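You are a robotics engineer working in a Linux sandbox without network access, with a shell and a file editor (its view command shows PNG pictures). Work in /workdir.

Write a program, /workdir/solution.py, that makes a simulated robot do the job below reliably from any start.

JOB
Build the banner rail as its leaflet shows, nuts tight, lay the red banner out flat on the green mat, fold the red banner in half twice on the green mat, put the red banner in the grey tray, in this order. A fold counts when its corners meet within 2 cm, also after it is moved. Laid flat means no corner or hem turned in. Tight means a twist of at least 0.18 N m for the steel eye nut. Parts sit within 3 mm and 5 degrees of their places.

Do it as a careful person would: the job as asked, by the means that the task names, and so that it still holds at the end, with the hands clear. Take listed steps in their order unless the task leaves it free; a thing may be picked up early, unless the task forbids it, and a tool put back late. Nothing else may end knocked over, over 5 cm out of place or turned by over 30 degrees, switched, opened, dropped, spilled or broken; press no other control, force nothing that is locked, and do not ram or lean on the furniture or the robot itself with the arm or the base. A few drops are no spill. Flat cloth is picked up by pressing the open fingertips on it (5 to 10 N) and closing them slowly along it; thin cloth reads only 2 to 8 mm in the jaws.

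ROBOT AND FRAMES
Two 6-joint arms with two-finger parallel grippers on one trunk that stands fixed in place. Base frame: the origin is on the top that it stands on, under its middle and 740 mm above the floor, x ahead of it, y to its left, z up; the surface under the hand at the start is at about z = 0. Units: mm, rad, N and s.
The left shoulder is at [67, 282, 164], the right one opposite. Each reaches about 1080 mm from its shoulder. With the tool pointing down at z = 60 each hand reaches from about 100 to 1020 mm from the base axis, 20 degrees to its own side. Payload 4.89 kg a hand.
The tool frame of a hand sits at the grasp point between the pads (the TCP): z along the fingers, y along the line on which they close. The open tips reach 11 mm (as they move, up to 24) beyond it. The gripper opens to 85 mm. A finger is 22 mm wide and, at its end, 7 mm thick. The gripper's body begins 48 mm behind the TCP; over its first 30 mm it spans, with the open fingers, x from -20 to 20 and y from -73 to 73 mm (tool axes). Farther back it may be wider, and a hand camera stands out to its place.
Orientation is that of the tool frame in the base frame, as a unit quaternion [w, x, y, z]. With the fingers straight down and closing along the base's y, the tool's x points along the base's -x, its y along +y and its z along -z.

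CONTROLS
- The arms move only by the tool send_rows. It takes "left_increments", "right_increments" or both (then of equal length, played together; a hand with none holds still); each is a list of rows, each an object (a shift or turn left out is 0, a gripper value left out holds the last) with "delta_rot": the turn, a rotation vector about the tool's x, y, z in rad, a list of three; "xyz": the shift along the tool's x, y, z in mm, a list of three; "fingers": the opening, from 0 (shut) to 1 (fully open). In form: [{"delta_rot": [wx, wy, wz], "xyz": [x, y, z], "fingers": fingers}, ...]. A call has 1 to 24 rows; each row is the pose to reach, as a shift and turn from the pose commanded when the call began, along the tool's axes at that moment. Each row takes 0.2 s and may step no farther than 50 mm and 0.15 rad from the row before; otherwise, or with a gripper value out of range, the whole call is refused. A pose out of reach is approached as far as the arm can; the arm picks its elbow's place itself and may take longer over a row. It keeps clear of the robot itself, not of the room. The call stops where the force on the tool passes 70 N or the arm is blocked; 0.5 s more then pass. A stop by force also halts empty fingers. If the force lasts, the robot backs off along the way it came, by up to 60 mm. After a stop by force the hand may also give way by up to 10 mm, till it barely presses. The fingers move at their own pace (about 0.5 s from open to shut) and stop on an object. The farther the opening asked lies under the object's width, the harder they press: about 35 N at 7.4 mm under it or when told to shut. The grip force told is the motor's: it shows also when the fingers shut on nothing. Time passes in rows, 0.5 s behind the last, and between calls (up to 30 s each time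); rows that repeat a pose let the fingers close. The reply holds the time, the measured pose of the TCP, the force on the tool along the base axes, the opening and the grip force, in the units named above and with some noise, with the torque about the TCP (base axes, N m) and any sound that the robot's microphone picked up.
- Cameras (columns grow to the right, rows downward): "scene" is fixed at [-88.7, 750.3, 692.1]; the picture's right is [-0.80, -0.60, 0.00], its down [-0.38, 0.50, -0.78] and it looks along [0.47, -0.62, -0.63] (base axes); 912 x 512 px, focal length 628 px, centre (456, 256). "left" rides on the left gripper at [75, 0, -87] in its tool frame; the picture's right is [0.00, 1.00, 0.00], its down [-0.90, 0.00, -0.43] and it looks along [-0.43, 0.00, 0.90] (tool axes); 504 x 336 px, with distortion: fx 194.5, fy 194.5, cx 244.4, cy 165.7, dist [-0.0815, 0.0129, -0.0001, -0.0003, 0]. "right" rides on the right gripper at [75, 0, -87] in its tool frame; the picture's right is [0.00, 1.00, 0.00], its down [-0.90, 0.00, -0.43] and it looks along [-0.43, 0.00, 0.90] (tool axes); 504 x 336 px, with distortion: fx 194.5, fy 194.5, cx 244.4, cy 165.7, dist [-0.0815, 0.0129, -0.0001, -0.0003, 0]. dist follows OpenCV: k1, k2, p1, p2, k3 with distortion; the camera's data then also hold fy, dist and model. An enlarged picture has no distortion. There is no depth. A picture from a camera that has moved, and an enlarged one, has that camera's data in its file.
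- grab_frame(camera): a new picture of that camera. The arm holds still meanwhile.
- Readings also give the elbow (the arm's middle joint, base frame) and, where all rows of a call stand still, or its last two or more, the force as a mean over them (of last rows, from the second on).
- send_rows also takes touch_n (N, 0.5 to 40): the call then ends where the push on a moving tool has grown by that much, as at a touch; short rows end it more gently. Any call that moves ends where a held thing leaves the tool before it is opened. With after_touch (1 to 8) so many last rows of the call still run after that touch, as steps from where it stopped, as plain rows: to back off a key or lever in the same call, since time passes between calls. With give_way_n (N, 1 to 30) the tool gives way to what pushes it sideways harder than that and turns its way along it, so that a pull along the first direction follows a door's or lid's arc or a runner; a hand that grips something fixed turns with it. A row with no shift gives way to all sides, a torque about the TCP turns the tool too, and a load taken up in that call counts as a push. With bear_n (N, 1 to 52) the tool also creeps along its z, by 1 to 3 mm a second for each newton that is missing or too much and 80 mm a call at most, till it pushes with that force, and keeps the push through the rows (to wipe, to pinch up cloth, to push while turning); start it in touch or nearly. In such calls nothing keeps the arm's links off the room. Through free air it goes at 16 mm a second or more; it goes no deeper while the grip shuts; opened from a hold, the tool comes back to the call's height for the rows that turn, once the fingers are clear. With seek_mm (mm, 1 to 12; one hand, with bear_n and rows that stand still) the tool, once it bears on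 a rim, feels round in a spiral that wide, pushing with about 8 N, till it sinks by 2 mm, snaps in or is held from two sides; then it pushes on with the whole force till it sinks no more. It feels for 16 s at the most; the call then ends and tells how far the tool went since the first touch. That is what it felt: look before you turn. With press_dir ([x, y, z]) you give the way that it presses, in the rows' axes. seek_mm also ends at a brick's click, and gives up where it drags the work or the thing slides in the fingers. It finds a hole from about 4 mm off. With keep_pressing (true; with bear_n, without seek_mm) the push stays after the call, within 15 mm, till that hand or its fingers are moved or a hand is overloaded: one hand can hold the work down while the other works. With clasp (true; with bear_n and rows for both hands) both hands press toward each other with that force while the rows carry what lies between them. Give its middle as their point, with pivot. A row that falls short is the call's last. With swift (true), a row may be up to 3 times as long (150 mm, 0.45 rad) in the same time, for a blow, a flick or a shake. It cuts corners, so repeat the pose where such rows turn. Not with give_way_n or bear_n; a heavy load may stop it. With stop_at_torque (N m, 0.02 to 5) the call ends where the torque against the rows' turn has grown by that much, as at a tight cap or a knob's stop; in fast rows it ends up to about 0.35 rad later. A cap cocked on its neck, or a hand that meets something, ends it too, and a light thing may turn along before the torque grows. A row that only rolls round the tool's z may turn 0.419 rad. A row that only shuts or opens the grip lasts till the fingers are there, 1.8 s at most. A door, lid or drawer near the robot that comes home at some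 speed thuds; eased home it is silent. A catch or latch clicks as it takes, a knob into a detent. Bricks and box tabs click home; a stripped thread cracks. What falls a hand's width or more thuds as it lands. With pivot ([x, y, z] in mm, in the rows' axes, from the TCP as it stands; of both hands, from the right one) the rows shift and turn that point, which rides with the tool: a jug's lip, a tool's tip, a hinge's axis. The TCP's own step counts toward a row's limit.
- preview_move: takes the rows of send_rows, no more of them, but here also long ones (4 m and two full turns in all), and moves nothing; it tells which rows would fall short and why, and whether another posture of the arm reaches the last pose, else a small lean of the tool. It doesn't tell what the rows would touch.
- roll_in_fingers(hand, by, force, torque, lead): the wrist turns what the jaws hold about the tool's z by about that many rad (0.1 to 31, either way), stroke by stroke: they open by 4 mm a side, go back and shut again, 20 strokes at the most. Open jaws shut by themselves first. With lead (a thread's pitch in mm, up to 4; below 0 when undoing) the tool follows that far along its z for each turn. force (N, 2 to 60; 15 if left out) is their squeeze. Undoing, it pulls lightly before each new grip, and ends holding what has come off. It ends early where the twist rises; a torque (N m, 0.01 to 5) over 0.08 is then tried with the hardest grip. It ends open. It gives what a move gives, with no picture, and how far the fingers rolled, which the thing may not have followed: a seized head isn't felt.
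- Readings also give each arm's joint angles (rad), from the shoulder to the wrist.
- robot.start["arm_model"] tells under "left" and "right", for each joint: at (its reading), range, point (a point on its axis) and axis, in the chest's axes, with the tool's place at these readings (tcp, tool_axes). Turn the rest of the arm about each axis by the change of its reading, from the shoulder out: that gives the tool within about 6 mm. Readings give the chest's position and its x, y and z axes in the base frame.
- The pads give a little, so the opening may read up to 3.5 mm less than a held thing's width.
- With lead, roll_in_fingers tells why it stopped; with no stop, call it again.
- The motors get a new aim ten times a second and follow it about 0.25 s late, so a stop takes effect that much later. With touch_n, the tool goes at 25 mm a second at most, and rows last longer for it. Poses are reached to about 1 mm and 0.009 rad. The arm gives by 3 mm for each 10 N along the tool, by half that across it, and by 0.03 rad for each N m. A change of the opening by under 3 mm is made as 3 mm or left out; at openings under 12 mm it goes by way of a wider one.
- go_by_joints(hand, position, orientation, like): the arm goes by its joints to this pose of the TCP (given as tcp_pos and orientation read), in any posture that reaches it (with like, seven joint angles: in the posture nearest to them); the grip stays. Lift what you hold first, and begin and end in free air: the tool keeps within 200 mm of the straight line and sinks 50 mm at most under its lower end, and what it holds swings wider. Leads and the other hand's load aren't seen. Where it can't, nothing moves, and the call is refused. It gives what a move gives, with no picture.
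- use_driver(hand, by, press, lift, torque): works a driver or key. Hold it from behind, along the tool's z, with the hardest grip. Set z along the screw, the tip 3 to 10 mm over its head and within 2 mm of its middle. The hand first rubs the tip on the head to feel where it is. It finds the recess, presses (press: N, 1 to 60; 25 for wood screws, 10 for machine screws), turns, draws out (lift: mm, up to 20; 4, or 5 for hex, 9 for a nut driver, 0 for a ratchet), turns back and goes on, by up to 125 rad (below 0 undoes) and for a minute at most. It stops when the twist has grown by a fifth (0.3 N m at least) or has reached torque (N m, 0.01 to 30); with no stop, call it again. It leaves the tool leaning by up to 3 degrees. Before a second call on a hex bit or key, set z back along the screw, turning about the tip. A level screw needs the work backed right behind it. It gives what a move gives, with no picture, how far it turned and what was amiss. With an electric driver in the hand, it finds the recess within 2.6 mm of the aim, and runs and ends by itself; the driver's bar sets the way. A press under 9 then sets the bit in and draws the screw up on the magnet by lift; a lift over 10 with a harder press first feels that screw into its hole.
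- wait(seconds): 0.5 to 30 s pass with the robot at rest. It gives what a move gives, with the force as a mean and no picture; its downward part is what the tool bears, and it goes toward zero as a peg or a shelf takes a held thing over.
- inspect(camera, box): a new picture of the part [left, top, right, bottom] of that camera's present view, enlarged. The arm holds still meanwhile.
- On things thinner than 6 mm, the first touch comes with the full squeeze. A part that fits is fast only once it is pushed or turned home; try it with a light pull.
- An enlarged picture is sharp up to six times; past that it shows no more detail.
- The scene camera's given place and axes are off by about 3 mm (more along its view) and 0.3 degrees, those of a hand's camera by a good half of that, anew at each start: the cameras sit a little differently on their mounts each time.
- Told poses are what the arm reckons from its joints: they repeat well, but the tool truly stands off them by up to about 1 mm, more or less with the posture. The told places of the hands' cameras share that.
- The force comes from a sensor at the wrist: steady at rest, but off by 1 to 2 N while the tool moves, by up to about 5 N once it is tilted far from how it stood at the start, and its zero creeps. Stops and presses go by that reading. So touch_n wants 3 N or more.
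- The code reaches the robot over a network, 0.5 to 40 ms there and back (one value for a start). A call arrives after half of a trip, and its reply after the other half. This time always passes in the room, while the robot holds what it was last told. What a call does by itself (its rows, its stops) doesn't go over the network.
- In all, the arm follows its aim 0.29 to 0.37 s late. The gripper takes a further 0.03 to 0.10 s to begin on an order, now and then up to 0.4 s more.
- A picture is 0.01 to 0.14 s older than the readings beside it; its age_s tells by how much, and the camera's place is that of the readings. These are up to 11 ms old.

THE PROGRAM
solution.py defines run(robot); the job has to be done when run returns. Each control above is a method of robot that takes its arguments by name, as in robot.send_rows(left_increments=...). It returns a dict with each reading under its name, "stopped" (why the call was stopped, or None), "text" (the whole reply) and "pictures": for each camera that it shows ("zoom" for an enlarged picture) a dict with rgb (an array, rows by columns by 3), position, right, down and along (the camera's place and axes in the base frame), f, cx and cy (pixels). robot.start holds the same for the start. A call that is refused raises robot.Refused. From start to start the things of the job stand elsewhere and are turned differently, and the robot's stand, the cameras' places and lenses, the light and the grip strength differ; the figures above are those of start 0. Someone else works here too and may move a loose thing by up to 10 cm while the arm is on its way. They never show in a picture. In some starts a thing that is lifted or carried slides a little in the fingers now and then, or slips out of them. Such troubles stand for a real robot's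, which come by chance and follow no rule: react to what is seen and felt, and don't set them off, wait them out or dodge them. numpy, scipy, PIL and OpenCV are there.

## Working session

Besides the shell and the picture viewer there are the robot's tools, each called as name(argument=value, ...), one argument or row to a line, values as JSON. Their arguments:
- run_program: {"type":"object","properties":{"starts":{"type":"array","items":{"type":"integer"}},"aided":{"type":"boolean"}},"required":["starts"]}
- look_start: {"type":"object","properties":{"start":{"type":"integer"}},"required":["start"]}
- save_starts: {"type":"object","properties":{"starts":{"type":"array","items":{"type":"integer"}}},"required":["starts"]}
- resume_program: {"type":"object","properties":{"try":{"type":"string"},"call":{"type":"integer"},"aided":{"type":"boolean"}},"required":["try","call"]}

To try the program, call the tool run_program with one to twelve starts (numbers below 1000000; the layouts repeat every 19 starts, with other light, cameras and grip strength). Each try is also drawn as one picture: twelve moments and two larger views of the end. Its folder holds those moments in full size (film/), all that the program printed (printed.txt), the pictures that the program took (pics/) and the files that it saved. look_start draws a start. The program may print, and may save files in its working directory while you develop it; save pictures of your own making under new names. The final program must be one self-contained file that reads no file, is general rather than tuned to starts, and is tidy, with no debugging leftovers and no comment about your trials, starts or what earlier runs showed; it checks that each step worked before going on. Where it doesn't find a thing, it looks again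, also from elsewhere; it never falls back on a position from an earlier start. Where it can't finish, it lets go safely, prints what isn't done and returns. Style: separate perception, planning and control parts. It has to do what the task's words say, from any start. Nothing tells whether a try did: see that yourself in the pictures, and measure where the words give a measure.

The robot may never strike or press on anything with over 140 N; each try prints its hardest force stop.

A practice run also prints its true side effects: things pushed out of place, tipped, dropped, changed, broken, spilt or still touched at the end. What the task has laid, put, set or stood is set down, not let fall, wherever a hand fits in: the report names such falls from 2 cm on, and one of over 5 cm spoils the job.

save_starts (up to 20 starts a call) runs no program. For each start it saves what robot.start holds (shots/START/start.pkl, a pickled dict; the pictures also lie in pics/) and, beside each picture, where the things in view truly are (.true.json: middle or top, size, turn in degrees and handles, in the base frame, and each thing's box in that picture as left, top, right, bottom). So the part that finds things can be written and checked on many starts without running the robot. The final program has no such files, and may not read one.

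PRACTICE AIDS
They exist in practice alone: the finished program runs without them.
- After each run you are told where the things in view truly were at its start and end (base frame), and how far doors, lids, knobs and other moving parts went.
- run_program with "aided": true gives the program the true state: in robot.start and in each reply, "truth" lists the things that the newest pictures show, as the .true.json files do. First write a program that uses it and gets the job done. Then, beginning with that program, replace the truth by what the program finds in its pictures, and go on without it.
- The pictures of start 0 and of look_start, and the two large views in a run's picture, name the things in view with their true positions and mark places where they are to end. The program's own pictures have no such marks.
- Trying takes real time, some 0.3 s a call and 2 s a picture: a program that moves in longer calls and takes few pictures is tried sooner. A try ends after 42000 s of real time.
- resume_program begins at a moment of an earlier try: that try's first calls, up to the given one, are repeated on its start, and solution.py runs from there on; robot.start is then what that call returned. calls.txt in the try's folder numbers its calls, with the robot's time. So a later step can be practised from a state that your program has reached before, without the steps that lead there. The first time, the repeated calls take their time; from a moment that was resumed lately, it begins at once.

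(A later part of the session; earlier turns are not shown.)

```bash
cd /workdir && cat src/50_arms.py src/52_eyes.py
```

```text
# ======================================================================================
# Control: the two arms
# ======================================================================================

class Arms:
    """Moves the hands to poses in the base frame and keeps the newest readings."""

    ROWS = 24
    GIVE = 0.4  # mm for each newton along the tool

    def __init__(self, robot):
        self.robot = robot
        self.state = robot.start
        self.leaflet = None
        self.aim = {hand: (self.position(hand), self.axes(hand)) for hand in HANDS}

    def call(self, control, **arguments):
        reply = getattr(self.robot, control)(**arguments)
        if "left_tcp_pos" in reply:
            self.state = reply
        return reply

    def position(self, hand):
        return np.array(self.state[hand + "_tcp_pos"], float)

    def axes(self, hand):
        w, x, y, z = self.state[hand + "_orientation"]
        return Rotation.from_quat([x, y, z, w]).as_matrix()

    def width(self, hand):
        return float(self.state[hand + "_width"])

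    def force(self, hand):
        return np.array(self.state.get(hand + "_mean force", self.state[hand + "_ft_force"]), float)

    def joints(self, hand):
        return np.array(self.state[hand + "_joint angles"], float)

    def rows(self, hand, poses):
        """The rows for poses (position, axes, opening or None), counted from the commanded pose."""
        p0, r0 = self.aim[hand]
        return [{"xyz": (r0.T @ (p - p0)).tolist(), "delta_rot": rotvec_of(r0.T @ r).tolist(),
                 **({} if opening is None else {"fingers": float(np.clip(opening / 85.0, 0, 1))})}
                for p, r, opening in poses]

    def note_aim(self, hand, asked, stopped, pressing):
        """Keeps track of the commanded pose, which stops and presses move away from the pose asked."""
        (p, r), force = (self.position(hand), self.axes(hand)), self.force(hand)
        if stopped or norm(p - asked[0]) > 2.5 + self.GIVE * norm(force) + 100 * pressing:
            asked = (p, r)
        if pressing:
            self.aim[hand] = (asked[0] + r[:, 2] * ((p - self.GIVE * force - asked[0]) @ r[:, 2]), asked[1])
        else:
            trust = 0.25 * (norm(force) < 2.5)
            self.aim[hand] = (asked[0] + trust * (p - asked[0]), asked[1] @ turn(trust * rotvec_of(asked[1].T @ r)))

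    def play(self, tracks, **options):
        """Runs equally long lists of (position, axes, opening or None), one pose a row."""
        for first in range(0, len(next(iter(tracks.values()))), self.ROWS):
            parts = {hand: poses[first:first + self.ROWS] for hand, poses in tracks.items()}
            reply = self.call("send_rows", **{hand + "_increments": self.rows(hand, poses)
                                              for hand, poses in parts.items()}, **options)
            for hand, poses in parts.items():
                self.note_aim(hand, poses[-1], reply["stopped"], "bear_n" in options)
            if reply["stopped"] or any(norm(self.aim[hand][0] - poses[-1][0]) > 2 for hand, poses in parts.items()):
                break
        return reply

    def follow(self, stages, step=48.0, swing=0.145, **options):
        """Passes through stages, each {hand: (position, axes, opening)}; None keeps a value."""
        hands = [hand for hand in HANDS if any(hand in stage for stage in stages)]
        now = dict(self.aim)
        tracks = {hand: [] for hand in hands}
        for stage in stages:
            legs = {}
            for hand in hands:
                p0, r0 = now[hand]
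                p, r, opening = (tuple(stage.get(hand, ())) + (None,) * 3)[:3]
                now[hand] = (p0 if p is None else np.asarray(p, float), r0 if r is None else r)
                legs[hand] = (p0, r0, now[hand][0] - p0, rotvec_of(r0.T @ now[hand][1]), opening)
            pace = stage.get("step", step)
            count = max([stage.get("rows", 1)] + [
                math.ceil(max(norm(leg[2]) / pace, norm(leg[3]) / swing) - 1e-6) for leg in legs.values()])
            for hand, (p0, r0, shift, rotation, opening) in legs.items():
                tracks[hand] += [(p0 + shift * k / count, r0 @ turn(rotation * k / count), opening)
                                 for k in range(1, count + 1)]
        if max([step] + [stage.get("step", 0) for stage in stages]) > 50 or swing > 0.15:
            options["swift"] = True
        return self.play(tracks, **options)

    def move(self, hand, position=None, axes=None, opening=None, **options):
        return self.follow([{hand: (position, axes, opening)}], **options)

    def shift(self, hand, offset, opening=None, **options):
        return self.move(hand, self.aim[hand][0] + offset, None, opening, **options)

    def roll(self, hand, angle, pace, **options):
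        """Turns a hand about its own axis, by pace a row."""
        (p, r), count = self.aim[hand], max(2, math.ceil(abs(angle) / pace))
        return self.play({hand: [(p, r @ turn(UP * angle * k / count), None) for k in range(1, count + 1)]}, **options)

    def route(self, hand, goal, clearance):
        return plan_route(hand, self.aim[hand], goal, clearance, self.leaflet)

    def travel(self, goals, clearance=140.0, step=90.0, swing=0.3, opening=None):
        """Takes hands to {hand: (position, axes)} in arcs, no lower than clearance on the way."""
        routes = {hand: self.route(hand, goal, clearance) for hand, goal in goals.items()}
        costs = {hand: np.cumsum([0.0] + [
            max(norm(b[0] - a[0]) / step, norm(rotvec_of(a[1].T @ b[1])) / swing, 1e-4)
            for a, b in zip(route, route[1:])]) for hand, route in routes.items()}
        count = math.ceil(max(cost[-1] for cost in costs.values()) + 0.8)
        shares = np.cumsum([0.6] + [1.0] * (count - 2) + [0.6])[:count]
        tracks = {}
        for hand, route in routes.items():
            marks = np.interp(shares / shares[-1] * costs[hand][-1], costs[hand], np.arange(len(route)))
            tracks[hand] = []
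            for mark in marks:
                k = min(int(mark), len(route) - 2)
                (p0, r0), (p1, r1), part = route[k], route[k + 1], mark - k
                tracks[hand].append((p0 + (p1 - p0) * part, r0 @ turn(rotvec_of(r0.T @ r1) * part), opening))
        self.play(tracks, **({"swift": True} if step > 48 or swing > 0.145 else {}))
        for hand, goal in goals.items():
            self.expect_at(hand, goal[0])

    def expect_at(self, hand, position, tolerance=10.0):
        if norm(self.position(hand) - position) > tolerance:
            raise Mishap(f"the {hand} hand did not get where it was sent")

    def can_follow(self, hand, poses):
        rows = self.rows(hand, [(p, r, None) for p, r in poses])
        return self.call("preview_move", **{hand + "_increments": rows})["text"].startswith("every row")

# ======================================================================================
# Control: looking round
# ======================================================================================

class Eyes:
    """Takes pictures with the hand cameras."""

    def __init__(self, arms):
        self.arms = arms
        self.mount = {hand: np.zeros(6) for hand in HANDS}
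        self.sample = {hand: (self.whole(hand), arms.position(hand), arms.axes(hand)) for hand in HANDS}

    def whole(self, hand):
        return View(self.arms.call("grab_frame", camera=hand)["pictures"][hand], self.mount[hand])

    def pixels_of(self, hand, points):
        """Where points lie in the hand camera's present view."""
        view, position, axes = self.sample[hand]
        return view.project((points - self.arms.position(hand)) @ self.arms.axes(hand) @ axes.T + position)

    def enlarge(self, hand, points):
        pixels = self.pixels_of(hand, np.array(points, float))
        size = np.array(self.sample[hand][0].rgb.shape[1::-1])
        low = np.clip(pixels.min(0), 0, size - 40)
        high = np.clip(pixels.max(0), low + 30, size)
        picture = self.arms.call("inspect", camera=hand, box=[*low.tolist(), *high.tolist()])["pictures"]["zoom"]
        return View(picture, self.mount[hand])

    def area(self, hand, centre, half, z=0.0):
        return self.enlarge(hand, [at_height(centre + half * vec(i, j), z) for i in (-1, 1) for j in (-1, 1)])

    def spot(self, hand, point, radius):
        return self.enlarge(hand, circle(point, UP, radius, radius / 2)[:, :3])


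PART_RADII = {"flat spacer": 9.0, "tipped spacer": 11.0, "lying nut": 20.0, "standing nut": 15.0}


class Scene:
    """What has been seen on the table; posts are the tops of mounted nuts, missed the grasps that failed."""

    def __init__(self):
        self.mat = self.rail = self.strip = self.leaflet = self.tray = self.overview = None
        self.parts, self.posts, self.missed = [], [], []

    def floor_at(self, xy):
        return MAT_TOP if self.mat.outside(xy) < 0 else 0.0

    def covered(self):
        """The ground that the rail in its cradle and the loose strip take up."""
        boxes = [Box(self.rail.xy, self.rail.angle, RAIL_SIZE + (16, 16))] if self.rail else []
        return boxes + ([Box(self.strip.xy, self.strip.angle, STRIP_SIZE)] if self.strip else [])

    def hand_room(self, position, axes):
        """How far the body of a hand stays from the leaflet, the finished rail, the tray's rim and the table."""
        points = position + HAND_CORNERS @ axes.T
        gaps = [leaflet_clearance(self.leaflet, position, axes), points[:, 2].min() - MAT_TOP]
        for thing, size, height in ((self.rail, RAIL_SIZE + 16, 85.0), (self.tray, vec(330, 230), 40.0)):
            if thing:
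                gaps.append(np.maximum(Box(thing.xy, thing.angle, size).outside(points), points[:, 2] - height).min())
        return min(gaps)

    def rail_is_clear_of(self, part):
        return self.rail is None or self.rail.outside(part.xy) > 0

    def room_at(self, points, wanted):
        """How far the points are from all things but the wanted one."""
        gaps = [box.outside(points).min() for box in self.covered() if norm(box.xy - wanted.xy) > 10]
        gaps += [np.linalg.norm(points[:, :2] - part.xy, axis=1).min() - PART_RADII[part.kind]
                 for part in self.parts if norm(part.xy - wanted.xy) > 15]
        return min(gaps, default=100.0)

    def forget(self, xy):
        self.parts = [part for part in self.parts if norm(part.xy - xy) > 22]

    def note(self, part):
        self.forget(part.xy)
        self.parts.append(part)

    def free_spot(self, size):
        """A bare box on the mat, as near to the rail as can be; its long side lies across the mat."""
        plan = Plan(self.overview, self.mat.xy, MAT_SIZE / 2, MAT_TOP, 3.0, self.mat.angle)
        taken = plan.xy[morph(plan.colours()[0] > 0.2, cv2.MORPH_OPEN, 1)]
        taken = np.vstack([taken.reshape(-1, 2)] + [part.xy for part in self.parts])
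        spots = []
        for along in np.arange(-220, 221, 20):
            for side in (0, 40, -40, 80, -80) if size[0] < 150 else (0,):
                box = Box(self.mat.point(along, side), self.mat.angle - math.pi / 2, size)
                room = min([30.0, *box.outside(taken)])
                reach = min(reach_margin(hand, at_height(box.xy, 30), TOOL_DOWN) for hand in HANDS)
                spots.append((norm(box.xy - self.rail.xy) - 20 * room - 5 * min(reach, 40), box))
        return min(spots, key=lambda spot: spot[0])[1]
```

```bash
cd /workdir && cat src/70_cloth.py
```

```text
# ======================================================================================
# Control: handling cloth
# ======================================================================================

SURVEY_HALF = vec(200, 340)


class Fingers:
    """Pinches cloth up, carries it and lets it go."""

    def __init__(self, arms, eyes, scene):
        self.arms, self.eyes, self.scene = arms, eyes, scene

    def standby(self):
        return at_height(on_mat(self.scene.mat, 30, 440), 280), tool(ahead_of(self.scene.mat))

    def survey(self):
        """The banner as the right hand sees it from above the mat."""
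        arms, mat = self.arms, self.scene.mat
        pose = (at_height(on_mat(mat, -20, 0), 370), tool(ahead_of(mat)))
        if arms.position("left")[1] < pose[0][1] + 120 or norm(arms.position("left") - arms.position("right")) < 300:
            aside = aloft("right", at_height(on_mat(mat, -60, -190), 230), ahead_of(mat))
            arms.travel({"left": self.standby(), "right": aside}, 140, opening=46)
        arms.travel({"left": self.standby(), "right": pose}, 140, opening=46)
        cloth = find_cloth(self.eyes.area("right", mat.xy, SURVEY_HALF), mat, mat.xy, SURVEY_HALF)
        if cloth is None or cloth.cut_off:
            cloth = find_cloth(self.eyes.whole("right"), mat, mat.xy, vec(330, 620), 2.0)
        if cloth is None:
            raise Mishap("the banner is not to be seen")
        return cloth

    def tips(self, hand):
        position, axes = self.arms.aim[hand]
        return position + TIP_REACH * axes[:, 2]

    def holds(self, hand):
        return self.arms.width(hand) > 0.4

    def carry(self, stages, **options):
        """Follows stages with cloth in the hands that they name."""
        self.arms.follow(stages, **options)
        for hand in HANDS:
            goals = [stage[hand][0] for stage in stages if hand in stage]
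            if goals and not self.holds(hand):
                raise Mishap(f"the banner slipped out of the {hand} hand")
            if goals:
                self.arms.expect_at(hand, goals[-1], 15.0)

    def press_and_stroke(self, pinches, force, gap, closing, extra=0.0):
        """Presses the fingertips on the cloth, gap below them, then shuts or opens the jaws slowly."""
        tracks = {}
        for pinch in pinches:
            (position, axes), opening = self.arms.aim[pinch.hand], pinch.opening
            drift = at_height(pinch.inward, 0) * (pinch.drift * opening / 2 + extra) * (1 if closing else -1)
            tracks[pinch.hand] = [(position, axes, None)] * (3 + math.ceil(gap / 3)) + [
                (position + drift * share, axes, opening * (1 - share if closing else share))
                for share in (1 / 3, 2 / 3, 1, 1)]
        self.arms.play(tracks, bear_n=force)

    def expect_unmoved(self, pinch, cloth, slack):
        """Compares what a hand sees round its spot with the cloth as it was seen before."""
        view = self.eyes.area(pinch.hand, pinch.spot, 100)
        near = find_cloth(view, self.scene.mat, pinch.spot, 100, 2.0)
        if near:
            depths = cloth.depth(near.plan.xy[near.plan.seen])
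            inside = near.mask[near.plan.seen]
            if np.mean(np.where(inside, depths < -slack, depths > slack)) < 0.06:
                return
        raise Mishap("the banner is no longer where it was seen")

    def pinch(self, pinches, cloth, thickness=6.0, force=7.0):
        """Pinches the cloth up a little; tells whether each hand has it, and puts it back if not."""
        arms, over, low = self.arms, {}, {}
        for pinch in pinches:
            axes, reach = pinch.axes, finger_reach(pinch.opening)
            contact = at_height(pinch.spot, MAT_TOP) - reach * axes[:, 2]
            back = (thickness + 11 * abs(axes[2, 0])) / -axes[2, 2]
            over[pinch.hand], low[pinch.hand] = (contact - 80 * axes[:, 2], axes), (contact - back * axes[:, 2],)
        arms.travel(over, 130, opening=pinches[0].opening)
        self.expect_unmoved(pinches[-1], cloth, 1.5 * thickness)
        arms.follow([low], step=30)
        self.press_and_stroke(pinches, force, thickness, True)
        arms.follow([{hand: (arms.position(hand) + 25 * UP,) for hand in low}], step=13)
        caught = all(map(self.holds, low))
        if not caught:
            arms.follow([{hand: (arms.position(hand) - 20 * UP,) for hand in low}], step=20)
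            self.unpinch(pinches)
        return caught

    def unpinch(self, pinches, extra=0.0):
        """Sets the fingertips down and spreads the ridge between them."""
        self.press_and_stroke(pinches, 5.0, 6.0, False, extra)
        self.arms.follow([{pinch.hand: (self.arms.position(pinch.hand) + 60 * UP,) for pinch in pinches}], step=30)

    def recover(self):
        """After a mishap: lays down what is still held."""
        arms, mat = self.arms, self.scene.mat
        holding = [hand for hand in HANDS if 0.4 < arms.width(hand) < 16]
        if holding:
            spread = 130 if len(holding) > 1 else 190
            arms.follow([{hand: aloft(hand, at_height(on_mat(mat, 30, SIDE[hand] * spread), 22), split_yaw(arms.aim[hand][1])[0])
                          for hand in holding}], step=40)
        arms.follow([{hand: (None, None, 46) for hand in HANDS}])


class Spreader:
    """Lays the banner out flat.

    Hung from one corner it trails the opposite one. Laid by these two it shows a third, which has a
    long hem in common with the first; laid by that hem it opens, and the other long hem smooths it.
    """

    def __init__(self, arms, eyes, scene, fingers):
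        self.arms, self.eyes, self.scene, self.fingers = arms, eyes, scene, fingers
        self.misses, self.hem_lays, self.held_side, self.drawn_out = 0, 0, 0.0, False

    def spread(self):
        """Lays the banner again and again until it is flat; returns it."""
        for _ in range(24):
            try:
                cloth = self.fingers.survey()
                sheet = Sheet(cloth, self.scene.mat)
                if sheet.is_flat():
                    return sheet
                if not self.by_hem(cloth):
                    self.by_corners(cloth)
            except Mishap as mishap:
                print("trying again:", mishap)
                self.fingers.recover()
        raise Failed("the banner does not lie flat")

    def pinch(self, pinches, cloth, thickness):
        caught = self.fingers.pinch(pinches, cloth, thickness)
        self.misses = 0 if caught else self.misses + 1
        if not caught:
            raise Mishap("the fingers did not get the banner")

    def by_hem(self, cloth):
        """Lays the banner by the ends of a long hem; tells whether it had one worth taking."""
        if self.misses > 1 or self.hem_lays >= (3 if cloth.area > 0.85 * BANNER_SIZE.prod() else 1):
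            return False
        for a, b, side in sorted(long_hems(cloth, self.scene.mat), key=lambda hem: (2 * self.held_side - 1) * hem[2]):
            pinches = [leg_pinch(hand, cloth, tip, [leg_toward(tip, partner.xy, 0.9)], self.scene, 6 * self.misses)
                       for hand, tip, partner in (("left", a, b), ("right", b, a))]
            if all(pinches) and (side != self.held_side or cloth.area > 0.9 * BANNER_SIZE.prod()):
                self.pinch(pinches, cloth, 7)
                self.hem_lays += 1
                self.lay_by_hem(pinches, side)
                return True
        return False

    def by_corners(self, cloth):
        """Hangs the banner from its likeliest corner and, if that proves to be one, goes on to a hem."""
        first, front, trust = self.take_first_corner(cloth)
        self.hem_lays, self.held_side = 0, 0.0
        self.draw_out(first, cloth.centre)
        self.drawn_out = True
        second = self.take_opposite_corner(430 - 15 * trust)
        if second is None:
            return self.let_go_of(first)
        self.drawn_out = False
        self.lay([second, first], 1, 215, (-150, 120), 440, 0)
        self.fingers.unpinch([second], 20)
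        third = self.take_next_corner(first, front)
        if third is None:
            return self.fingers.unpinch([first], 20)
        self.lay_by_hem([third, first], -1)

    def take_first_corner(self, cloth):
        """Returns the right hand's pinch, the face it holds and how far it can be trusted to be at a corner."""
        mat, tips = self.scene.mat, cloth.tips()
        tail = max(tips, key=lambda tip: tip.xy @ mat.basis[0]) if tips and self.drawn_out else None
        options = []
        for tip in tips:
            legs = sorted(tip.legs[::-1], key=lambda leg: -min(leg.length, 80))
            pinch = leg_pinch("right", cloth, tip, legs, self.scene)
            trust = cornerness(tip) + 1.5 * (tip is tail)
            if pinch and legs[0].length > 0:
                pinch.pull_along(tip.inward)
                options.append((trust + norm(tip.xy - cloth.centre) / 100, pinch, tip.front, trust))
        options = sorted(options, key=lambda option: -option[0])[:2] + [(0, heap_pinch("right", cloth, self.scene), None, 0)]
        options = [option for option in options if option[1]]
        if not options:
            raise Failed("the banner lies out of reach")
        _, pinch, front, trust = options[self.misses % len(options)]
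        self.pinch([pinch], cloth, 14)
        return pinch, front, np.clip(trust, 0, 2)

    def draw_out(self, pinch, middle):
        """Lifts the banner until it hangs free, and draws it along the mat as it comes down."""
        mat = self.scene.mat
        change, top = pinch.turn_to_partner(mat), on_mat(mat, 0, 220)
        stages = [{"right": aloft("right", at_height(xy, height), pinch.yaw - change * share)}
                  for xy, height, share in ((middle, 200, 2 / 3), ((middle + top) / 2, 400, 1 / 3), (top, 490, 0))]
        self.fingers.carry(stages[:2] + [{**stages[2], "rows": 5}, {"rows": 3}], step=60, swing=0.3)
        self.fingers.carry([{"right": aloft("right", at_height(on_mat(mat, 0, left), height), pinch.yaw)}
                            for left, height in ((195, 470), (-30, 270), (-240, 75))], step=45)

    def let_go_of(self, pinch):
        self.arms.follow([{"right": aloft("right", at_height(self.fingers.tips("right"), 18), pinch.yaw)},
                          {"right": (None, None, 46), "rows": 2}], step=30)

    def look_from_left(self, middle, half):
        mat = self.scene.mat
        self.arms.travel({"left": (at_height(on_mat(mat, -25, 120), 310), tool(ahead_of(mat)))}, 200, opening=46)
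        if not self.fingers.holds("right"):
            raise Mishap("the banner slipped out of the right hand")
        return find_cloth(self.eyes.area("left", middle, half), mat, middle, half)

    def take_opposite_corner(self, distance):
        """Pinches the trailing corner with the left hand, if it lies at least this far from the right one."""
        held = self.fingers.tips("right")
        for attempt in range(3):
            cloth = self.look_from_left(on_mat(self.scene.mat, 0, 110), vec(170, 230))
            tips = [(norm(at_height(tip.xy, BANNER_TOP) - held), tip) for tip in cloth.tips()] if cloth else []
            tips = [(reach + 12 * cornerness(tip), tip) for reach, tip in tips if reach > distance - 20 * attempt]
            if not tips:
                return None
            tip = max(tips, key=lambda entry: entry[0])[1]
            toward = unit(held[:2] - tip.xy)
            legs = sorted(tip.legs, key=lambda leg: -min(leg.length, 80) - 20 * leg.along @ toward)
            pinch = leg_pinch("left", cloth, tip, legs, self.scene, 6 * attempt)
            if pinch and self.fingers.pinch([pinch], cloth, 9):
                pinch.pull_along(toward)
                return pinch
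        return None

    def take_next_corner(self, first, front):
        """Pinches, with the left hand, the corner that has a long hem in common with the right hand's."""
        mat, held = self.scene.mat, self.fingers.tips("right")[:2]
        for attempt in range(2):
            cloth = self.look_from_left(on_mat(mat, -10, 40), vec(190, 260))
            tips = [tip for tip in (cloth.tips() if cloth else []) if 330 < norm(tip.xy - held) < 445
                    and (held - tip.xy) @ direction(ahead_of(mat)) > 100 and leg_toward(tip, held, 0.85)]
            tip = max(tips, key=cornerness, default=None)
            if tip is None or cornerness(tip) < 0:
                return None
            pinch = leg_pinch("left", cloth, tip, [leg_toward(tip, held, 0.85)], self.scene, 6 * attempt)
            if pinch and self.fingers.pinch([pinch], cloth, 7):
                slant = first.slant + (math.pi / 4 if tip.front == front else -math.pi / 4)
                first.slant = round(slant / (math.pi / 2)) * math.pi / 2
                return pinch
        return None

    def lay_by_hem(self, pinches, side):
        self.held_side, self.drawn_out = side, False
        self.lay(pinches, side, 250, (-165, 140) if side > 0 else (162, -140), 375, 40)
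        self.fingers.unpinch(pinches, 20)

    def abreast(self, pinches, ahead, left, gap, height):
        """A stage with both hands side by side over the mat."""
        return {pinch.hand: aloft(pinch.hand, at_height(on_mat(self.scene.mat, ahead, left + SIDE[pinch.hand] * gap / 2), height), pinch.yaw)
                for pinch in pinches}

    def tauten(self, stage_for, gap, longest):
        """Widens the gap between the hands until the cloth pulls; returns the gap."""
        arms, way = self.arms, at_height(self.scene.mat.basis[0], 0)
        slack = arms.force("right") - arms.force("left")
        while gap < longest:
            pull = (arms.force("right") - arms.force("left") - slack) @ way / 2
            if pull > 0.9:
                return gap - min(10.0, 2 * pull)
            gap = min(longest, gap + (20 if pull < 0.4 else 10))
            self.fingers.carry([stage_for(gap), {}, {}])
        return gap

    def lay(self, pinches, way, depth, course, longest, left):
        """Lifts the banner by two pinches until it hangs by depth, and draws it over the mat as it comes down."""
        mat, (start, end) = self.scene.mat, course
        tips = {hand: self.fingers.tips(hand) for hand in HANDS}
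        gap = min(longest, norm(tips["left"] - tips["right"]))
        changes = {pinch.hand: pinch.turn_to_partner(mat) for pinch in pinches}
        stages = []
        for share, height in ((0.3, 0.5 * depth), (0.65, 0.9 * depth), (1.0, depth + 45)):
            stages.append({})
            for pinch in pinches:
                goal = on_mat(mat, start, left + SIDE[pinch.hand] * gap / 2)
                xy = goal + (1 - share) * (tips[pinch.hand][:2] - goal)
                stages[-1][pinch.hand] = aloft(pinch.hand, at_height(xy, height), pinch.yaw - (1 - share) * changes[pinch.hand])
        self.fingers.carry(stages + [{"rows": 3}], step=45)
        gap = self.tauten(lambda gap: self.abreast(pinches, start, left, gap, depth + 45), gap, longest)
        stages = [self.abreast(pinches, start + way * ahead, left, gap - 8 * (height < 50), height)
                  for ahead, height in descent(depth, abs(end - start))]
        last = {"rows": 2}
        for pinch in pinches:
            spot = on_mat(mat, end, left + SIDE[pinch.hand] * (gap / 2 - 20))
            axes = stance(pinch.hand, [spot, spot - pinch.inward * 43], pinch.yaw, self.scene)
            axes = aloft(pinch.hand, at_height(spot, 0), pinch.yaw)[1] if axes is None else axes
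            last[pinch.hand] = by_tips(at_height(spot, MAT_TOP + 7 + 11 * abs(axes[2, 0])), axes)
        self.fingers.carry(stages + [last], step=42)


class Folder:
    """Folds the banner by lifting it at the line of the fold and drawing it down over the mat."""

    def __init__(self, arms, eyes, scene, fingers):
        self.arms, self.eyes, self.scene, self.fingers = arms, eyes, scene, fingers

    def pinches(self, ends, insets, leans, opening):
        """Pinches at both ends of a line, closing across it; ends and insets are the left hand's and the right's."""
        pinches = []
        for hand, end, opposite, inset, lean in zip(HANDS, ends, ends[::-1], insets, leans):
            inward = unit(opposite - end)
            yaw = heading(inward if lean < 0 else -inward)
            axes = stance(hand, [end + inward * inset], yaw, self.scene, lean)
            if axes is None:
                raise Mishap("the line of the fold is out of reach")
            pinches.append(Pinch(hand, end + inward * inset, across(inward), yaw, axes, opening, 0.0))
        return pinches

    def held_at(self, pinches, middle, height, way, tilt=0.0):
        """A stage with the held line square to the way, and the hands leaning that way by tilt."""
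        line = pinches[0].spot - pinches[1].spot
        turned, stage = wrap(heading(across(way)) - heading(line), math.pi), {}
        for pinch in pinches:
            spot = middle + direction(heading(line) + turned) * SIDE[pinch.hand] * norm(line) / 2
            axes = leaned(turn(UP * turned) @ pinch.axes, heading(way), tilt)
            stage[pinch.hand] = in_reach(pinch.hand, at_height(spot, height), axes)
        return stage

    def drape(self, pinches, cloth, way, depth, end, run, thickness):
        arms = self.arms
        if not self.fingers.pinch(pinches, cloth, thickness):
            raise Mishap("the fingers did not get the banner")
        start = end - way * run
        stages = [{pinch.hand: (arms.aim[pinch.hand][0] + UP * 0.5 * depth,) for pinch in pinches},
                  self.held_at(pinches, start, depth + 24, way, 0.3)]
        stages += [self.held_at(pinches, start + way * ahead, height, way, tilt)
                   for (ahead, height), tilt in zip(descent(depth, run), (0.35, 0.35, 0.35, 0.6))]
        self.fingers.carry(stages + [self.held_at(pinches, end, 12, way, 0.6)], step=30)
        arms.follow([{pinch.hand: (None, None, 18) for pinch in pinches},
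                     {hand: (position - 60 * axes[:, 2],) for hand, (position, axes) in arms.aim.items()}])

    def first_fold(self, sheet):
        mat, (far_left, near_left, near_right, far_right) = self.scene.mat, sheet.corners
        pinches = self.pinches([(far_left + far_right) / 2, (near_left + near_right) / 2], (14, 14), (0.1, -0.1), 50)
        self.drape(pinches, sheet.cloth, mat.basis[0], 200, on_mat(mat, 5, 160), 275, 6)

    def second_fold(self, sheet):
        mat, (far_left, near_left, near_right, far_right) = self.scene.mat, sheet.corners
        pinches = self.pinches([(far_left + near_left) / 2, (far_right + near_right) / 2], (20, 22), (-0.2, -0.2), 56)
        self.drape(pinches, sheet.cloth, direction(ahead_of(mat)), 120, on_mat(mat, 80, 50), 195, 10)
```

```bash
cd /workdir && cat dev/f1.py dev/hooks.py dev/glib.py dev/g1.py dev/g2.py dev/mock.py dev/build.sh dev/lib.py dev/sc.py dev/sv2.py dev/cu.py
```

```text
def banner():
    for t in TRUTH.get('now', []):
        if t['name']=='red banner': return t
def corners(): return np.array(banner()['own_corners'],float)
def logc(tag):
    t=banner()
    if t: log('   C',tag,*[f1(c).replace('.0','') for c in t['own_corners']],'open',t['lies_open'],'top',t['top_z'])
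def after(owner,name,fn):
    f0=getattr(owner,name)
    def _w(*a,**k):
        r=f0(*a,**k); fn(a,r); return r
    setattr(owner,name,_w)
def before(owner,name,fn):
    f0=getattr(owner,name)
    def _w(*a,**k):
        fn(a); return f0(*a,**k)
    setattr(owner,name,_w)
def showp(p): return '[%s %s in%.0f yaw%.2f]'%(p.hand[0],f1(p.spot),math.degrees(heading(p.inward)),p.yaw)
after(Fingers,'survey',lambda a,r:(logc('survey'),log('   = STEP survey area %.2f'%(r.area/BANNER_SIZE.prod()))))
after(Sheet,'__init__',lambda a,r:log('   = sheet sides',f1(a[0].sides),'gaps',f1(a[0].gaps),'dents',f1(a[0].dents)))
before(Fingers,'pinch',lambda a:log('   = pinch',*map(showp,a[1])))
after(Fingers,'pinch',lambda a,r:logc('pinched %s'%r))
before(Fingers,'unpinch',lambda a:logc('laid'))
after(Spreader,'tauten',lambda a,r:(logc('taut %.0f'%r),a[0].arms.call('grab_frame',camera='scene')))
after(Spreader,'take_first_corner',lambda a,r:log('   = COR%.1f'%r[2]))
after(Spreader,'take_opposite_corner',lambda a,r:log('   = OPP' if r else '   = NOOPP'))
after(Spreader,'take_next_corner',lambda a,r:log('   = NXT%.0f'%math.degrees(a[1].slant) if r else '   = NONXT'))
after(Spreader,'by_hem',lambda a,r:r and log('   = HEM%+d'%a[0].held_side))
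after(Spreader,'look_from_left',lambda a,r:(logc('look'),r and log('   = tips',*['%s k%.1f d%.0f'%(f1(t.xy),cornerness(t),norm(at_height(t.xy,4)-a[0].fingers.tips('right'))) for t in r.tips()])))
def to_tray(arms,eyes,scene,fingers,sheet,variant):
    arms.travel({'right':(vec(400,-520,330),tool(0))},200); eyes.area('right',vec(400,-540),vec(200,200))
    t=[t for t in TRUTH['now'] if 'tray' in t['name']][0]; log('   tray',t)
    tray=Box(t.get('centre',t.get('top'))[:2],math.radians(t['yaw']+90),(314,214))
    fl,nl,nr,fr=sheet.corners
    edge=(fl+fr)/2; inw=unit(nl+nr-fl-fr); way=-tray.basis[1]; end=tray.xy+way*62
    p=pinch_at('right',edge+inw*18,inw,scene,56,1.0)
    if not fingers.pinch([p],sheet.cloth,14): log('   = MISS'); return
    ch=wrap(heading(-way)-heading(inw)); here=fingers.tips('right')[:2]
    A=lambda xy,z,k=1:{'right':aloft('right',at_height(xy,z),p.yaw+ch*k)}
    if variant==0:
        land=end-way*150
        fingers.carry([A(here+inw*30,80,0),A(here+inw*60,175,0)],step=30); logc('hang'); arms.call('grab_frame',camera='scene')
        fingers.carry([A(land,175)],step=35); logc('over')
        fingers.carry([A(land+way*a,h) for a,h in descent(112,150)]+[A(end,16)],step=25)
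    else:
        rim=tray.xy-way*107
        fingers.carry([A(here+vec(10,-40),40,0.3),A(here+vec(10,-120),45,0.7),A(rim-way*60,62),A(rim+way*10,70)],step=30); logc('rim'); arms.call('grab_frame',camera='scene')
        fingers.carry([A(rim+way*80,55),A(end+way*10,22),A(end+way*10,16)],step=25)
    p.inward=-way; logc('down')
    fingers.unpinch([p]); logc('intray')
    arms.travel({'right':aloft('right',at_height(tray.xy,280),0)},200); eyes.area('right',tray.xy,vec(170,170)); logc('END')
def go(robot):
    arms=Arms(robot); eyes=Eyes(arms); scene=Scene(); bench=Bench(arms,eyes,scene)
    variant=int(abs(robot.start['right_tcp_pos'][0])*10)%2; log('variant',variant)
    for shift in (0,):
        arms.travel({'left':(vec(400,400,330),tool(0)),'right':OVERVIEW},330)
    view=eyes.whole('right'); scene.mat=mat=find_mat([view]); scene.leaflet=arms.leaflet=find_leaflet(view,mat)
    scene.rail=Box(on_mat(mat,0,335),0,RAIL_SIZE)
    fingers=Fingers(arms,eyes,scene); folder=Folder(arms,eyes,scene,fingers)
    sheet=Spreader(arms,eyes,scene,fingers).spread(); log('   = FLAT')
    folder.first_fold(sheet); sheet=Sheet(fingers.survey(),mat); log('   = FOLD1')
    folder.second_fold(sheet); sheet=Sheet(fingers.survey(),mat); log('   = FOLD2')
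    to_tray(arms,eyes,scene,fingers,sheet,variant); log('DONE')
LIMIT[0]=230
run=guarded(go)

import pickle, time, sys, traceback
T0 = time.time(); PICN = [0]; TRUTH = {}
def log(*a):
    with open('log.txt', 'a') as f: print(*a, file=f)
def _who(skip=()):
    f = sys._getframe(2); names = []
    while f and len(names) < 2:
        n = f.f_code.co_name
        if n not in ('call', 'roll', 'play', 'follow', 'move', 'shift', 'travel', 'enlarge', 'spot', 'area', 'whole', 'reach', '<lambda>', '<listcomp>', '<genexpr>', '<dictcomp>', '_call', '_w') : names.append(n)
        f = f.f_back
    return '<'.join(names)
def f1(v): return '(' + ','.join('%.1f' % x for x in v) + ')'
LIMIT = [520]
_call0 = Arms.call; CALLN = [0]
def _call(self, control, **k):
    CALLN[0] += 1
    if self.state['time_s'] > LIMIT[0]: raise SystemError('dev time limit')
    try: r = _call0(self, control, **k)
    except Exception as e:
        log(CALLN[0], 'REFUSED', _who(), control, str(e)[:200]); raise
    tr = r.get('truth') or []
    tr = tr['things'] if isinstance(tr, dict) else tr
    TRUTH['now'] = tr
    if control in ('grab_frame', 'inspect'):
        pic = dict(r['pictures']['zoom' if control == 'inspect' else k['camera']]); PICN[0] += 1
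        pic['png'] = cv2.imencode('.png', np.asarray(pic.pop('rgb')))[1]
        name = '%03d_%s' % (PICN[0], _who().split('<')[0])
        pickle.dump({'pic': pic, 'truth': tr, 'hand': k['camera'], 'mount': TRUTH.get('mount', {}).get(k['camera']), 'state': {a: b for a, b in self.state.items() if a not in ('pictures', 'truth', 'text', 'arm_model')}}, open(name + '.pkl', 'wb'))
        log(CALLN[0], '  pic', name)
    elif control == 'preview_move':
        if not r['text'].startswith('every'): log(CALLN[0], '  no', _who(), r['text'][:110].replace('\n', ' '))
    else:
        hs = [h for h in HANDS if h + '_increments' in k or k.get('hand') == h] or HANDS
        opt = ' '.join('%s=%.2g' % (a, b) for a, b in k.items() if isinstance(b, (int, float)) and a != 'swift')
        for key in r:
            if 'sound' in key and r[key]: log('   SOUND', r[key])
        s = (r['stopped'] or ''); s = s.split('): ')[-1][:45] if s else ''
        log(CALLN[0], r['time_s'], _who(), opt, *['%s%s F%s T%.2f j%.2f w%.1f' % (h[0], f1(r[h + '_tcp_pos']), f1(r.get(h + '_mean force', r[h + '_ft_force'])), r[h + '_ft_torque'][2], r[h + '_joint angles'][-1], r[h + '_width']) for h in hs], ('STOP ' + s) if s else '')
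    return r
Arms.call = _call
_eyes0 = Eyes.__init__
def _eyes(self, arms):
    _eyes0(self, arms); TRUTH['mount'] = self.mount
Eyes.__init__ = _eyes
def show(x):
    if isinstance(x, Sighting): return '[%s %s %.0f s%.2f]' % (x.kind, f1(x.xy), math.degrees(x.angle), x.score)
    if isinstance(x, Box): return '[box %s %.1f %s]' % (f1(x.xy), math.degrees(x.angle), f1(x.size))
    if isinstance(x, Grasp): return '[grasp %s %s o%.0f yaw%.2f lean%.2f>%.2f]' % (x.part.kind, x.hand, x.hold.offset, x.yaw, x.lean, x.towards)
    if isinstance(x, np.ndarray): return f1(x.ravel()[:12])
    if isinstance(x, (list, tuple)): return '(' + ' '.join(show(y) for y in x) + ')'
    if isinstance(x, float): return '%.2f' % x
    return str(x)[:150]
def trace(owner, *names):
    for name in names:
        def make(fn, name):
            def _w(*a, **k):
                r = fn(*a, **k); log('   =', name, show(r)); return r
            return _w
        if owner is None: globals()[name] = make(globals()[name], name)
        else: setattr(owner, name, make(getattr(owner, name), name))
def truths(*keys):
    log('   truth', *['%s%s/%s/%s' % (t['name'].split()[-1], f1(t.get('centre', t.get('top'))), t.get('yaw'), t.get('tilt')) for t in TRUTH.get('now', []) if any(k in t['name'] for k in keys)])
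def guarded(go):
    def run(robot):
        try: go(robot)
        except Exception: log(traceback.format_exc())
        log('real', time.time() - T0)
    return run

def print(*a, file=None):
    if file is None: log('   PRINT', *a)
    else: file.write(' '.join(map(str, a)) + '\n')
def banner():
    for t in TRUTH.get('now', []):
        if t['name']=='red banner': return t
def corners(): return np.array(banner()['own_corners'],float)
def logc(tag):
    t=banner()
    if t: log('   C',tag,*[f1(c).replace('.0','') for c in t['own_corners']],'open',t['lies_open'],'top',t['top_z'])
def setup(robot):
    arms=Arms(robot); eyes=Eyes(arms); scene=Scene()
    eyes.whole('right')
    t=[t for t in TRUTH['now'] if t['name']=='green mat'][0]
    scene.mat=mat=Box(t['top'][:2],math.pi/2,MAT_SIZE)
    scene.leaflet=arms.leaflet=find_leaflet(eyes.whole('right'),mat)
    scene.rail=Box(on_mat(mat,0,335),0,RAIL_SIZE)
    return arms,eyes,scene,Fingers(arms,eyes,scene)
def slide(arms,scene,moves,force=4.0,opening=0,pace=12):
    over,low,ax={}, {}, {}
    for hand,(a,b,yaw) in moves.items():
        axes=ax[hand]=next(x for x in (stance(hand,[a,b],yaw+k,scene) for k in (0,-1.57,1.57,-0.8,0.8)) if x is not None)
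        c=at_height(a,MAT_TOP)-finger_reach(opening)*axes[:,2]
        over[hand]=(c-50*axes[:,2],axes); low[hand]=(c-(6+11*abs(axes[2,0]))*axes[:,2],)
    arms.travel(over,90,opening=opening); arms.follow([low],step=30)
    n=max(math.ceil(norm(b-a)/pace) for a,b,_ in moves.values())
    arms.play({h:[(arms.aim[h][0],ax[h],None)]*5+[(arms.aim[h][0]+at_height(b-a,0)*k/n,ax[h],None) for k in range(1,n+1)] for h,(a,b,_) in moves.items()},bear_n=force)
    logc('slid')
    arms.follow([{h:(arms.position(h)+40*UP,) for h in moves}],step=30)
def look(arms,eyes,nl,tag):
    arms.travel({'left':aloft('left',at_height(nl+vec(30,0),130),0)},90); eyes.area('left',nl,70); logc(tag)
def go(robot):
    arms,eyes,scene,fingers=setup(robot); mat=scene.mat; log(mat.xy)
    sh=Sheet(fingers.survey(),mat); logc('s0'); fl,nl,nr,fr=sh.corners
    arms.travel({'right':(at_height(on_mat(mat,0,-230),200),tool(0))},200)
    out=vec(-1,0); d=(nl[0]+20)-(mat.xy[0]-170-22)
    a=nl+vec(50,-40); slide(arms,scene,{'left':(a,a+out*d,0)},8,30)
    a=corners()[2][:2]+vec(-45,-45); slide(arms,scene,{'left':(a,a-out*(d+5),0)},8,30)
    look(arms,eyes,nl,'in')
    if corners()[3][2]<3 or norm(corners()[3]-corners()[2])<262:
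        c=fingers.survey(); arms.travel({'right':(at_height(on_mat(mat,0,-230),200),tool(0))},200)
        k=corners(); u=unit(k[1][:2]-k[2][:2]); p=pinch_at('left',k[2][:2]+u*60+vec(-12,0),u,scene)
        fingers.pinch([p],c); logc('p')
        for _ in range(4):
            arms.shift('left',vec(10,0,-3)); logc('pull')
        fingers.unpinch([p],10); look(arms,eyes,nl,'in2')
    sh=Sheet(fingers.survey(),mat); logc('s1'); log(sh.gaps,sh.sides)
LIMIT[0]=1000
run=guarded(go)
def lower(fingers,ps,force,extra=0):
    arms=fingers.arms
    arms.follow([{p.hand:(arms.position(p.hand)-21*UP,) for p in ps}],step=20)
    fingers.press_and_stroke(ps,force,5.0,False,extra); logc('opened')
    arms.follow([{p.hand:(arms.position(p.hand)+50*UP,) for p in ps}],step=30)
_ps=Fingers.press_and_stroke
def _w(self,p,force,gap,closing,extra=0.0):
    _ps(self,p,force,gap,closing,extra)
    if closing: logc('closed')
Fingers.press_and_stroke=_w
def go(robot):
    arms,eyes,scene,fingers=setup(robot); mat=scene.mat; folder=Folder(arms,eyes,scene,fingers)
    fingers.expect_unmoved=lambda *a:None
    sh=Sheet(fingers.survey(),mat); logc('s0')
    folder.first_fold(sh); sh=Sheet(fingers.survey(),mat); logc('FOLD1')
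    fl,nl,nr,fr=sh.corners
    for force in (20,13,7,4):
        ps=folder.pinches([(fl+nl)/2,(fr+nr)/2],(20,22),(-0.2,-0.2),56)
        fingers.pinch(ps,sh.cloth,10,force); logc('lifted %d'%force); lower(fingers,ps,force)
    sh=Sheet(fingers.survey(),mat); logc('s1')
LIMIT[0]=1000
run=guarded(go)
"""Kinematic stand-in: catches typos, reach and hand-distance problems. usage: mock.py MX MY"""
import sys,os,pickle,numpy as np,cv2,math
from scipy.spatial.transform import Rotation as Ro
os.makedirs('/tmp/mock',exist_ok=True); os.chdir('/tmp/mock'); os.system('rm -f /tmp/mock/*')
G={}; exec(compile(open('/workdir/solution.py').read(),'sol','exec'),G)
M=np.array([float(sys.argv[1]),float(sys.argv[2])])
def rect(x0,x1,y0,y1): return [(x1,y1),(x0,y1),(x0,y0),(x1,y0)]
STATES=[[(130,0),(130,70),(-40,130),(-60,60),(-150,0),(-30,-30),(-10,40)],[(0,215),(-60,155),(-30,-230),(30,-230),(60,155)],
 [(125,255),(-104,111),(-35,0),(-104,-110),(125,-253)],[(120,255),(-110,255),(-135,200),(-135,-170),(120,-175)],rect(-130,140,-175,255),rect(-135,135,-45,170),rect(-55,80,-77,138)]
class Rob:
    Refused=ValueError
    def __init__(s):
        s.start=pickle.load(open('/workdir/shots/0/start.pkl','rb')); s.t=0; s.k=int(sys.argv[3]) if len(sys.argv)>3 else 0; s.lift=False
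        s.P={h:np.array(s.start[h+'_tcp_pos']) for h in('left','right')}; s.R={h:np.diag([-1.,1,-1]) for h in s.P}; s.W={h:85. for h in s.P}; s.n=0
    def reply(s,**k):
        r={'time_s':round(s.t,1),'stopped':None,'text':'every row','truth':[{'name':'grey tray','top':[424.0,-590.0,4.0],'yaw':-95.0}]}
        for h in s.P:
            x,y,z,w=Ro.from_matrix(s.R[h]).as_quat()
            r.update({h+'_tcp_pos':list(s.P[h]),h+'_orientation':[w,x,y,z],h+'_ft_force':[0,0,0],h+'_ft_torque':[0,0,0],h+'_width':s.W[h],h+'_joint angles':[0]*7})
        r.update(k); return r
    def send_rows(s,left_increments=None,right_increments=None,**o):
        s.n+=1; rows={h:r for h,r in(('left',left_increments),('right',right_increments)) if r}; P0=dict(s.P); R0=dict(s.R); warn={}
        for i in range(len(next(iter(rows.values())))):
            for h in rows:
                r=rows[h][i]; p=P0[h]+R0[h]@np.array(r['xyz']); R=R0[h]@Ro.from_rotvec(r['delta_rot']).as_matrix(); m=3 if o.get('swift') else 1
                a=Ro.from_matrix(s.R[h].T@R).as_rotvec()
                if np.linalg.norm(p-s.P[h])>50*m+.01 or (np.linalg.norm(a)>.15*m+1e-6 and np.abs(a[:2]).max()>1e-4): raise ValueError('step too long')
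                s.P[h],s.R[h]=p,R
                if 'fingers' in r:
                    w=max(r['fingers']*85,2.4 if 'bear_n' in o or s.W[h]==2.4 else 0)
                    if s.W[h]==2.4 and w>2.4 and (h=='right' or s.k==1): s.k=min(s.k+1,len(STATES)-1)
                    if s.k==0 and s.W['right']==2.4 and p[2]>400: s.k=1
                    s.W[h]=w
                g=G['reach_margin'](h,p,R)
                if g<0: warn[h+' reach']=min(warn.get(h+' reach',0),round(g))
                g=G['wrist_roll'](h,p,R)
                if abs(g)>3: warn[h+' roll']=round(g,2)
            pts={h:s.P[h]+np.vstack([G['HAND_CORNERS'],[[0,0,24],[0,0,-180],[0,0,-242]]])@s.R[h].T for h in s.P}
            d=np.linalg.norm(pts['left'][:,None]-pts['right'][None],axis=2).min()
            if d<110: warn['near']=min(warn.get('near',(999,)),(round(d),i,[int(v) for v in np.r_[s.P['left'],s.P['right']]]))
            s.t+=.2
        if 'bear_n' in o:
            for h in rows: s.P[h]=s.P[h]+s.R[h][:,2]*(3+24*-s.R[h][2,2]-s.P[h][2])/s.R[h][2,2]
        if warn: G['log']('   WARN',warn)
        s.t+=.5; return s.reply()
    def preview_move(s,**k): return {'text':'every row'}
    def wait(s,seconds): s.t+=seconds; return s.reply()
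    def pic(s,cam,box=None):
        if cam=='scene': cam='right'
        R=s.R[cam]; ax=R@np.array([[0,1,0],[-.903,0,-.43],[-.43,0,.903]]).T; eye=s.P[cam]+R@np.array([75,0,-87.]); f,cx,cy=194.5,244.4,165.7
        if box:
            z=min(504/(box[2]-box[0]),336/(box[3]-box[1])); f*=z; cx=(cx-(box[0]+box[2])/2)*z+252; cy=(cy-(box[1]+box[3])/2)*z+168
        tex=np.full((1600,1200,3),(150,118,96),np.uint8); T=lambda q:np.round(np.array(q)+(200,900)).astype(np.int32)
        cv2.fillPoly(tex,[T(M+rect(-170,170,-280,280))],(50,125,95))
        c,sn=math.cos(-.09),math.sin(-.09); rot=np.array([[c,sn],[-sn,c]])
        cv2.fillPoly(tex,[T(np.array(rect(-161,161,-111,111))@rot+(424,-590))],(170,172,178))
        cv2.fillPoly(tex,[T(M+STATES[s.k])],(150,90,110))
        u,v=np.meshgrid(np.arange(504)+.5,np.arange(336)+.5); d=np.stack([(u-cx)/f,(v-cy)/f,u*0+1],-1)@ax.T
        q=(eye+d*((4-eye[2])/np.minimum(d[...,2:],-1e-3))).astype(np.float32)
        return dict(rgb=cv2.remap(tex,q[...,0]+200,q[...,1]+900,1,borderMode=cv2.BORDER_REPLICATE),position=eye,right=ax[:,0],down=ax[:,1],along=ax[:,2],f=f,cx=cx,cy=cy)
    def grab_frame(s,camera): return s.reply(pictures={camera:s.pic(camera)})
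    def inspect(s,camera,box): return s.reply(pictures={'zoom':s.pic(camera,box)})
G['LIMIT'][0]=900
G['run'](Rob())
#!/bin/sh
cd /workdir; extra=""; for n in "$@"; do extra="$extra dev/$n.py"; done
cat src/*.py dev/hooks.py $extra > solution.py && python -c "import ast;ast.parse(open('solution.py').read())"
import glob,pickle,sys,os,time,json
src=''.join(open(f).read() for f in sorted(glob.glob('/workdir/src/*.py')))
exec(compile(src,'src','exec'),globals())
def load(f):
    d=pickle.load(open(f,'rb'))
    if 'png' in d['pic']: d['pic']['rgb']=cv2.imdecode(d['pic']['png'],1)
    tr=d.get('truth') or []; d['truth']=tr['things'] if isinstance(tr,dict) else tr; return d
def tru(d,name): return [t for t in d['truth'] if name in t['name']]
def draw(view,edges,im=None,col=(0,255,0)):
    im=cv2.resize(view.rgb[:,:,::-1],None,fx=2,fy=2,interpolation=cv2.INTER_CUBIC) if im is None else im
    for p in view.project(edges[:,:3]): cv2.circle(im,tuple(int(round(v*2+0.5)) for v in p),1,col,-1)
    return im
def crop(view,im,P,half,size=260):
    c=view.project(P)*2; w=half*view.scale(P)*2
    return cv2.warpAffine(im,np.array([[size/2/w,0,size/2-c[0]*size/2/w],[0,size/2/w,size/2-c[1]*size/2/w]]),(size,size))
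def label(im,t):
    for k,l in enumerate(t.split('\n')): cv2.putText(im,l,(3,13+14*k),0,0.42,(0,255,255),1)
    return im
def sheet(ims,cols,out='/workdir/view/a.png'):
    H=max(i.shape[0] for i in ims); W=max(i.shape[1] for i in ims)
    ims=[np.pad(i,((0,H-i.shape[0]),(0,W-i.shape[1]),(0,0))) for i in ims]
    while len(ims)%cols: ims.append(ims[0]*0)
    cv2.imwrite(out,np.vstack([np.hstack(ims[i:i+cols]) for i in range(0,len(ims),cols)]))
np.set_printoptions(precision=2,suppress=True,linewidth=160)
def alltruth(R):
    T={}
    for f in sorted(glob.glob(R+'/*.pkl')):
        for t in load(f)['truth']: T[(t['name'],tuple(t.get('centre',t.get('top'))))]=t
    return {'truth':list(T.values())}
def rail_of(d): return np.array([t for t in d['truth'] if t['name']=='banner rail'][0]['centre'])
def view_of(d): return View(d['pic'],d['mount'] if d.get('mount') is not None else np.zeros(6))
import sys,glob,re
for R in sorted(glob.glob('/workdir/runs/%s_start*'%sys.argv[1]),key=lambda r:int(r.split('start')[1])):
    try: L=open(R+'/log.txt').read().splitlines()
    except Exception: continue
    out=[];t='0';n='0'
    for l in L:
        m=re.match(r'(\d+) ([\d.]+) ',l)
        if m: n,t=m.groups()
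        if l.startswith('   = STEP survey'): out.append('#%s@%s:%s'%(n,t.split('.')[0],l.split()[-1]))
        elif re.match(r'   = [A-Z]{3}',l): out.append(l[5:])
        elif 'PRINT' in l: out.append('{%s:%s}'%(n,l.split('PRINT ')[1].replace('trying again: ','').replace('the ','')[:32]))
        elif 'STOP' in l and 'touch' not in l: out.append('STOP'+n)
        elif l.startswith(('DONE','real')): out.append(l[:9])
        elif re.match(r'[\w.]*(Error|Failed|Mishap|Refused)\b',l): out.append('!!'+n+' '+l[:110])
    print(R.split('start')[1],' '.join(out))
"""sv2.py RUN starts... : surveys and left looks in order, one row a start"""
exec(open('/workdir/dev/tc1.py').read().split("if __name__")[0])
run=sys.argv[1]; K=float(os.environ.get('K',0.42)); C=int(os.environ.get('C',10)); rows=[]
for s in sys.argv[2:]:
    R='/workdir/runs/%s_start%s'%(run,s); A=alltruth(R); mat=matof(A); ims=[]
    for f in sorted(glob.glob(R+'/*survey.pkl')+glob.glob(R+'/*look_from_left.pkl')):
        d=load(f)
        if d['pic']['f']<200: continue
        c=find_cloth(view_of(d),mat,mat.xy,vec(200,330))
        if c: ims.append(label(upright(paint(c,d),K),s+' '+f.split('/')[-1][:5]+' %.2f'%(c.area/BANNER_SIZE.prod())))
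    ims+=[ims[0]*0]*(-len(ims)%C); rows+=ims
sheet(rows,C)
"""cu.py RUN start:pic ... : close-ups of the four corners"""
exec(open('/workdir/dev/tc1.py').read().split("if __name__")[0])
ims=[]
for a in sys.argv[2:]:
    s,n=a.split(':'); R='/workdir/runs/%s_start%s'%(sys.argv[1],s); mat=matof(alltruth(R)); d=load(glob.glob(R+'/%03d_*.pkl'%int(n))[0])
    c=find_cloth(view_of(d),mat,mat.xy,SURVEY_HALF); sh=Sheet(c,mat); T=np.array(tru(d,'red banner')[0]['own_corners'])
    for k,q in enumerate(sh.corners):
        p=Plan(view_of(d),q+unit(c.centre-q)*30,55,4.5,0.6); im=p.rgb[:,:,::-1].copy(); P=lambda q:tuple(int(round(v)) for v in p.pixel(q))
        cv2.circle(im,P(q),2,(0,255,255),-1)
        for t in T: cv2.drawMarker(im,P(t[:2]),(0,0,0),cv2.MARKER_CROSS,10,1)
        t=T[np.linalg.norm(T[:,:2]-q,axis=1).argmin()]
        ims.append(label(upright(im,1),'%s %s g%.0f e%.0f z%.0f'%(a,['FL','NL','NR','FR'][k],sh.gaps[k],norm(t[:2]-q),t[2])))
sheet(ims,8)
```

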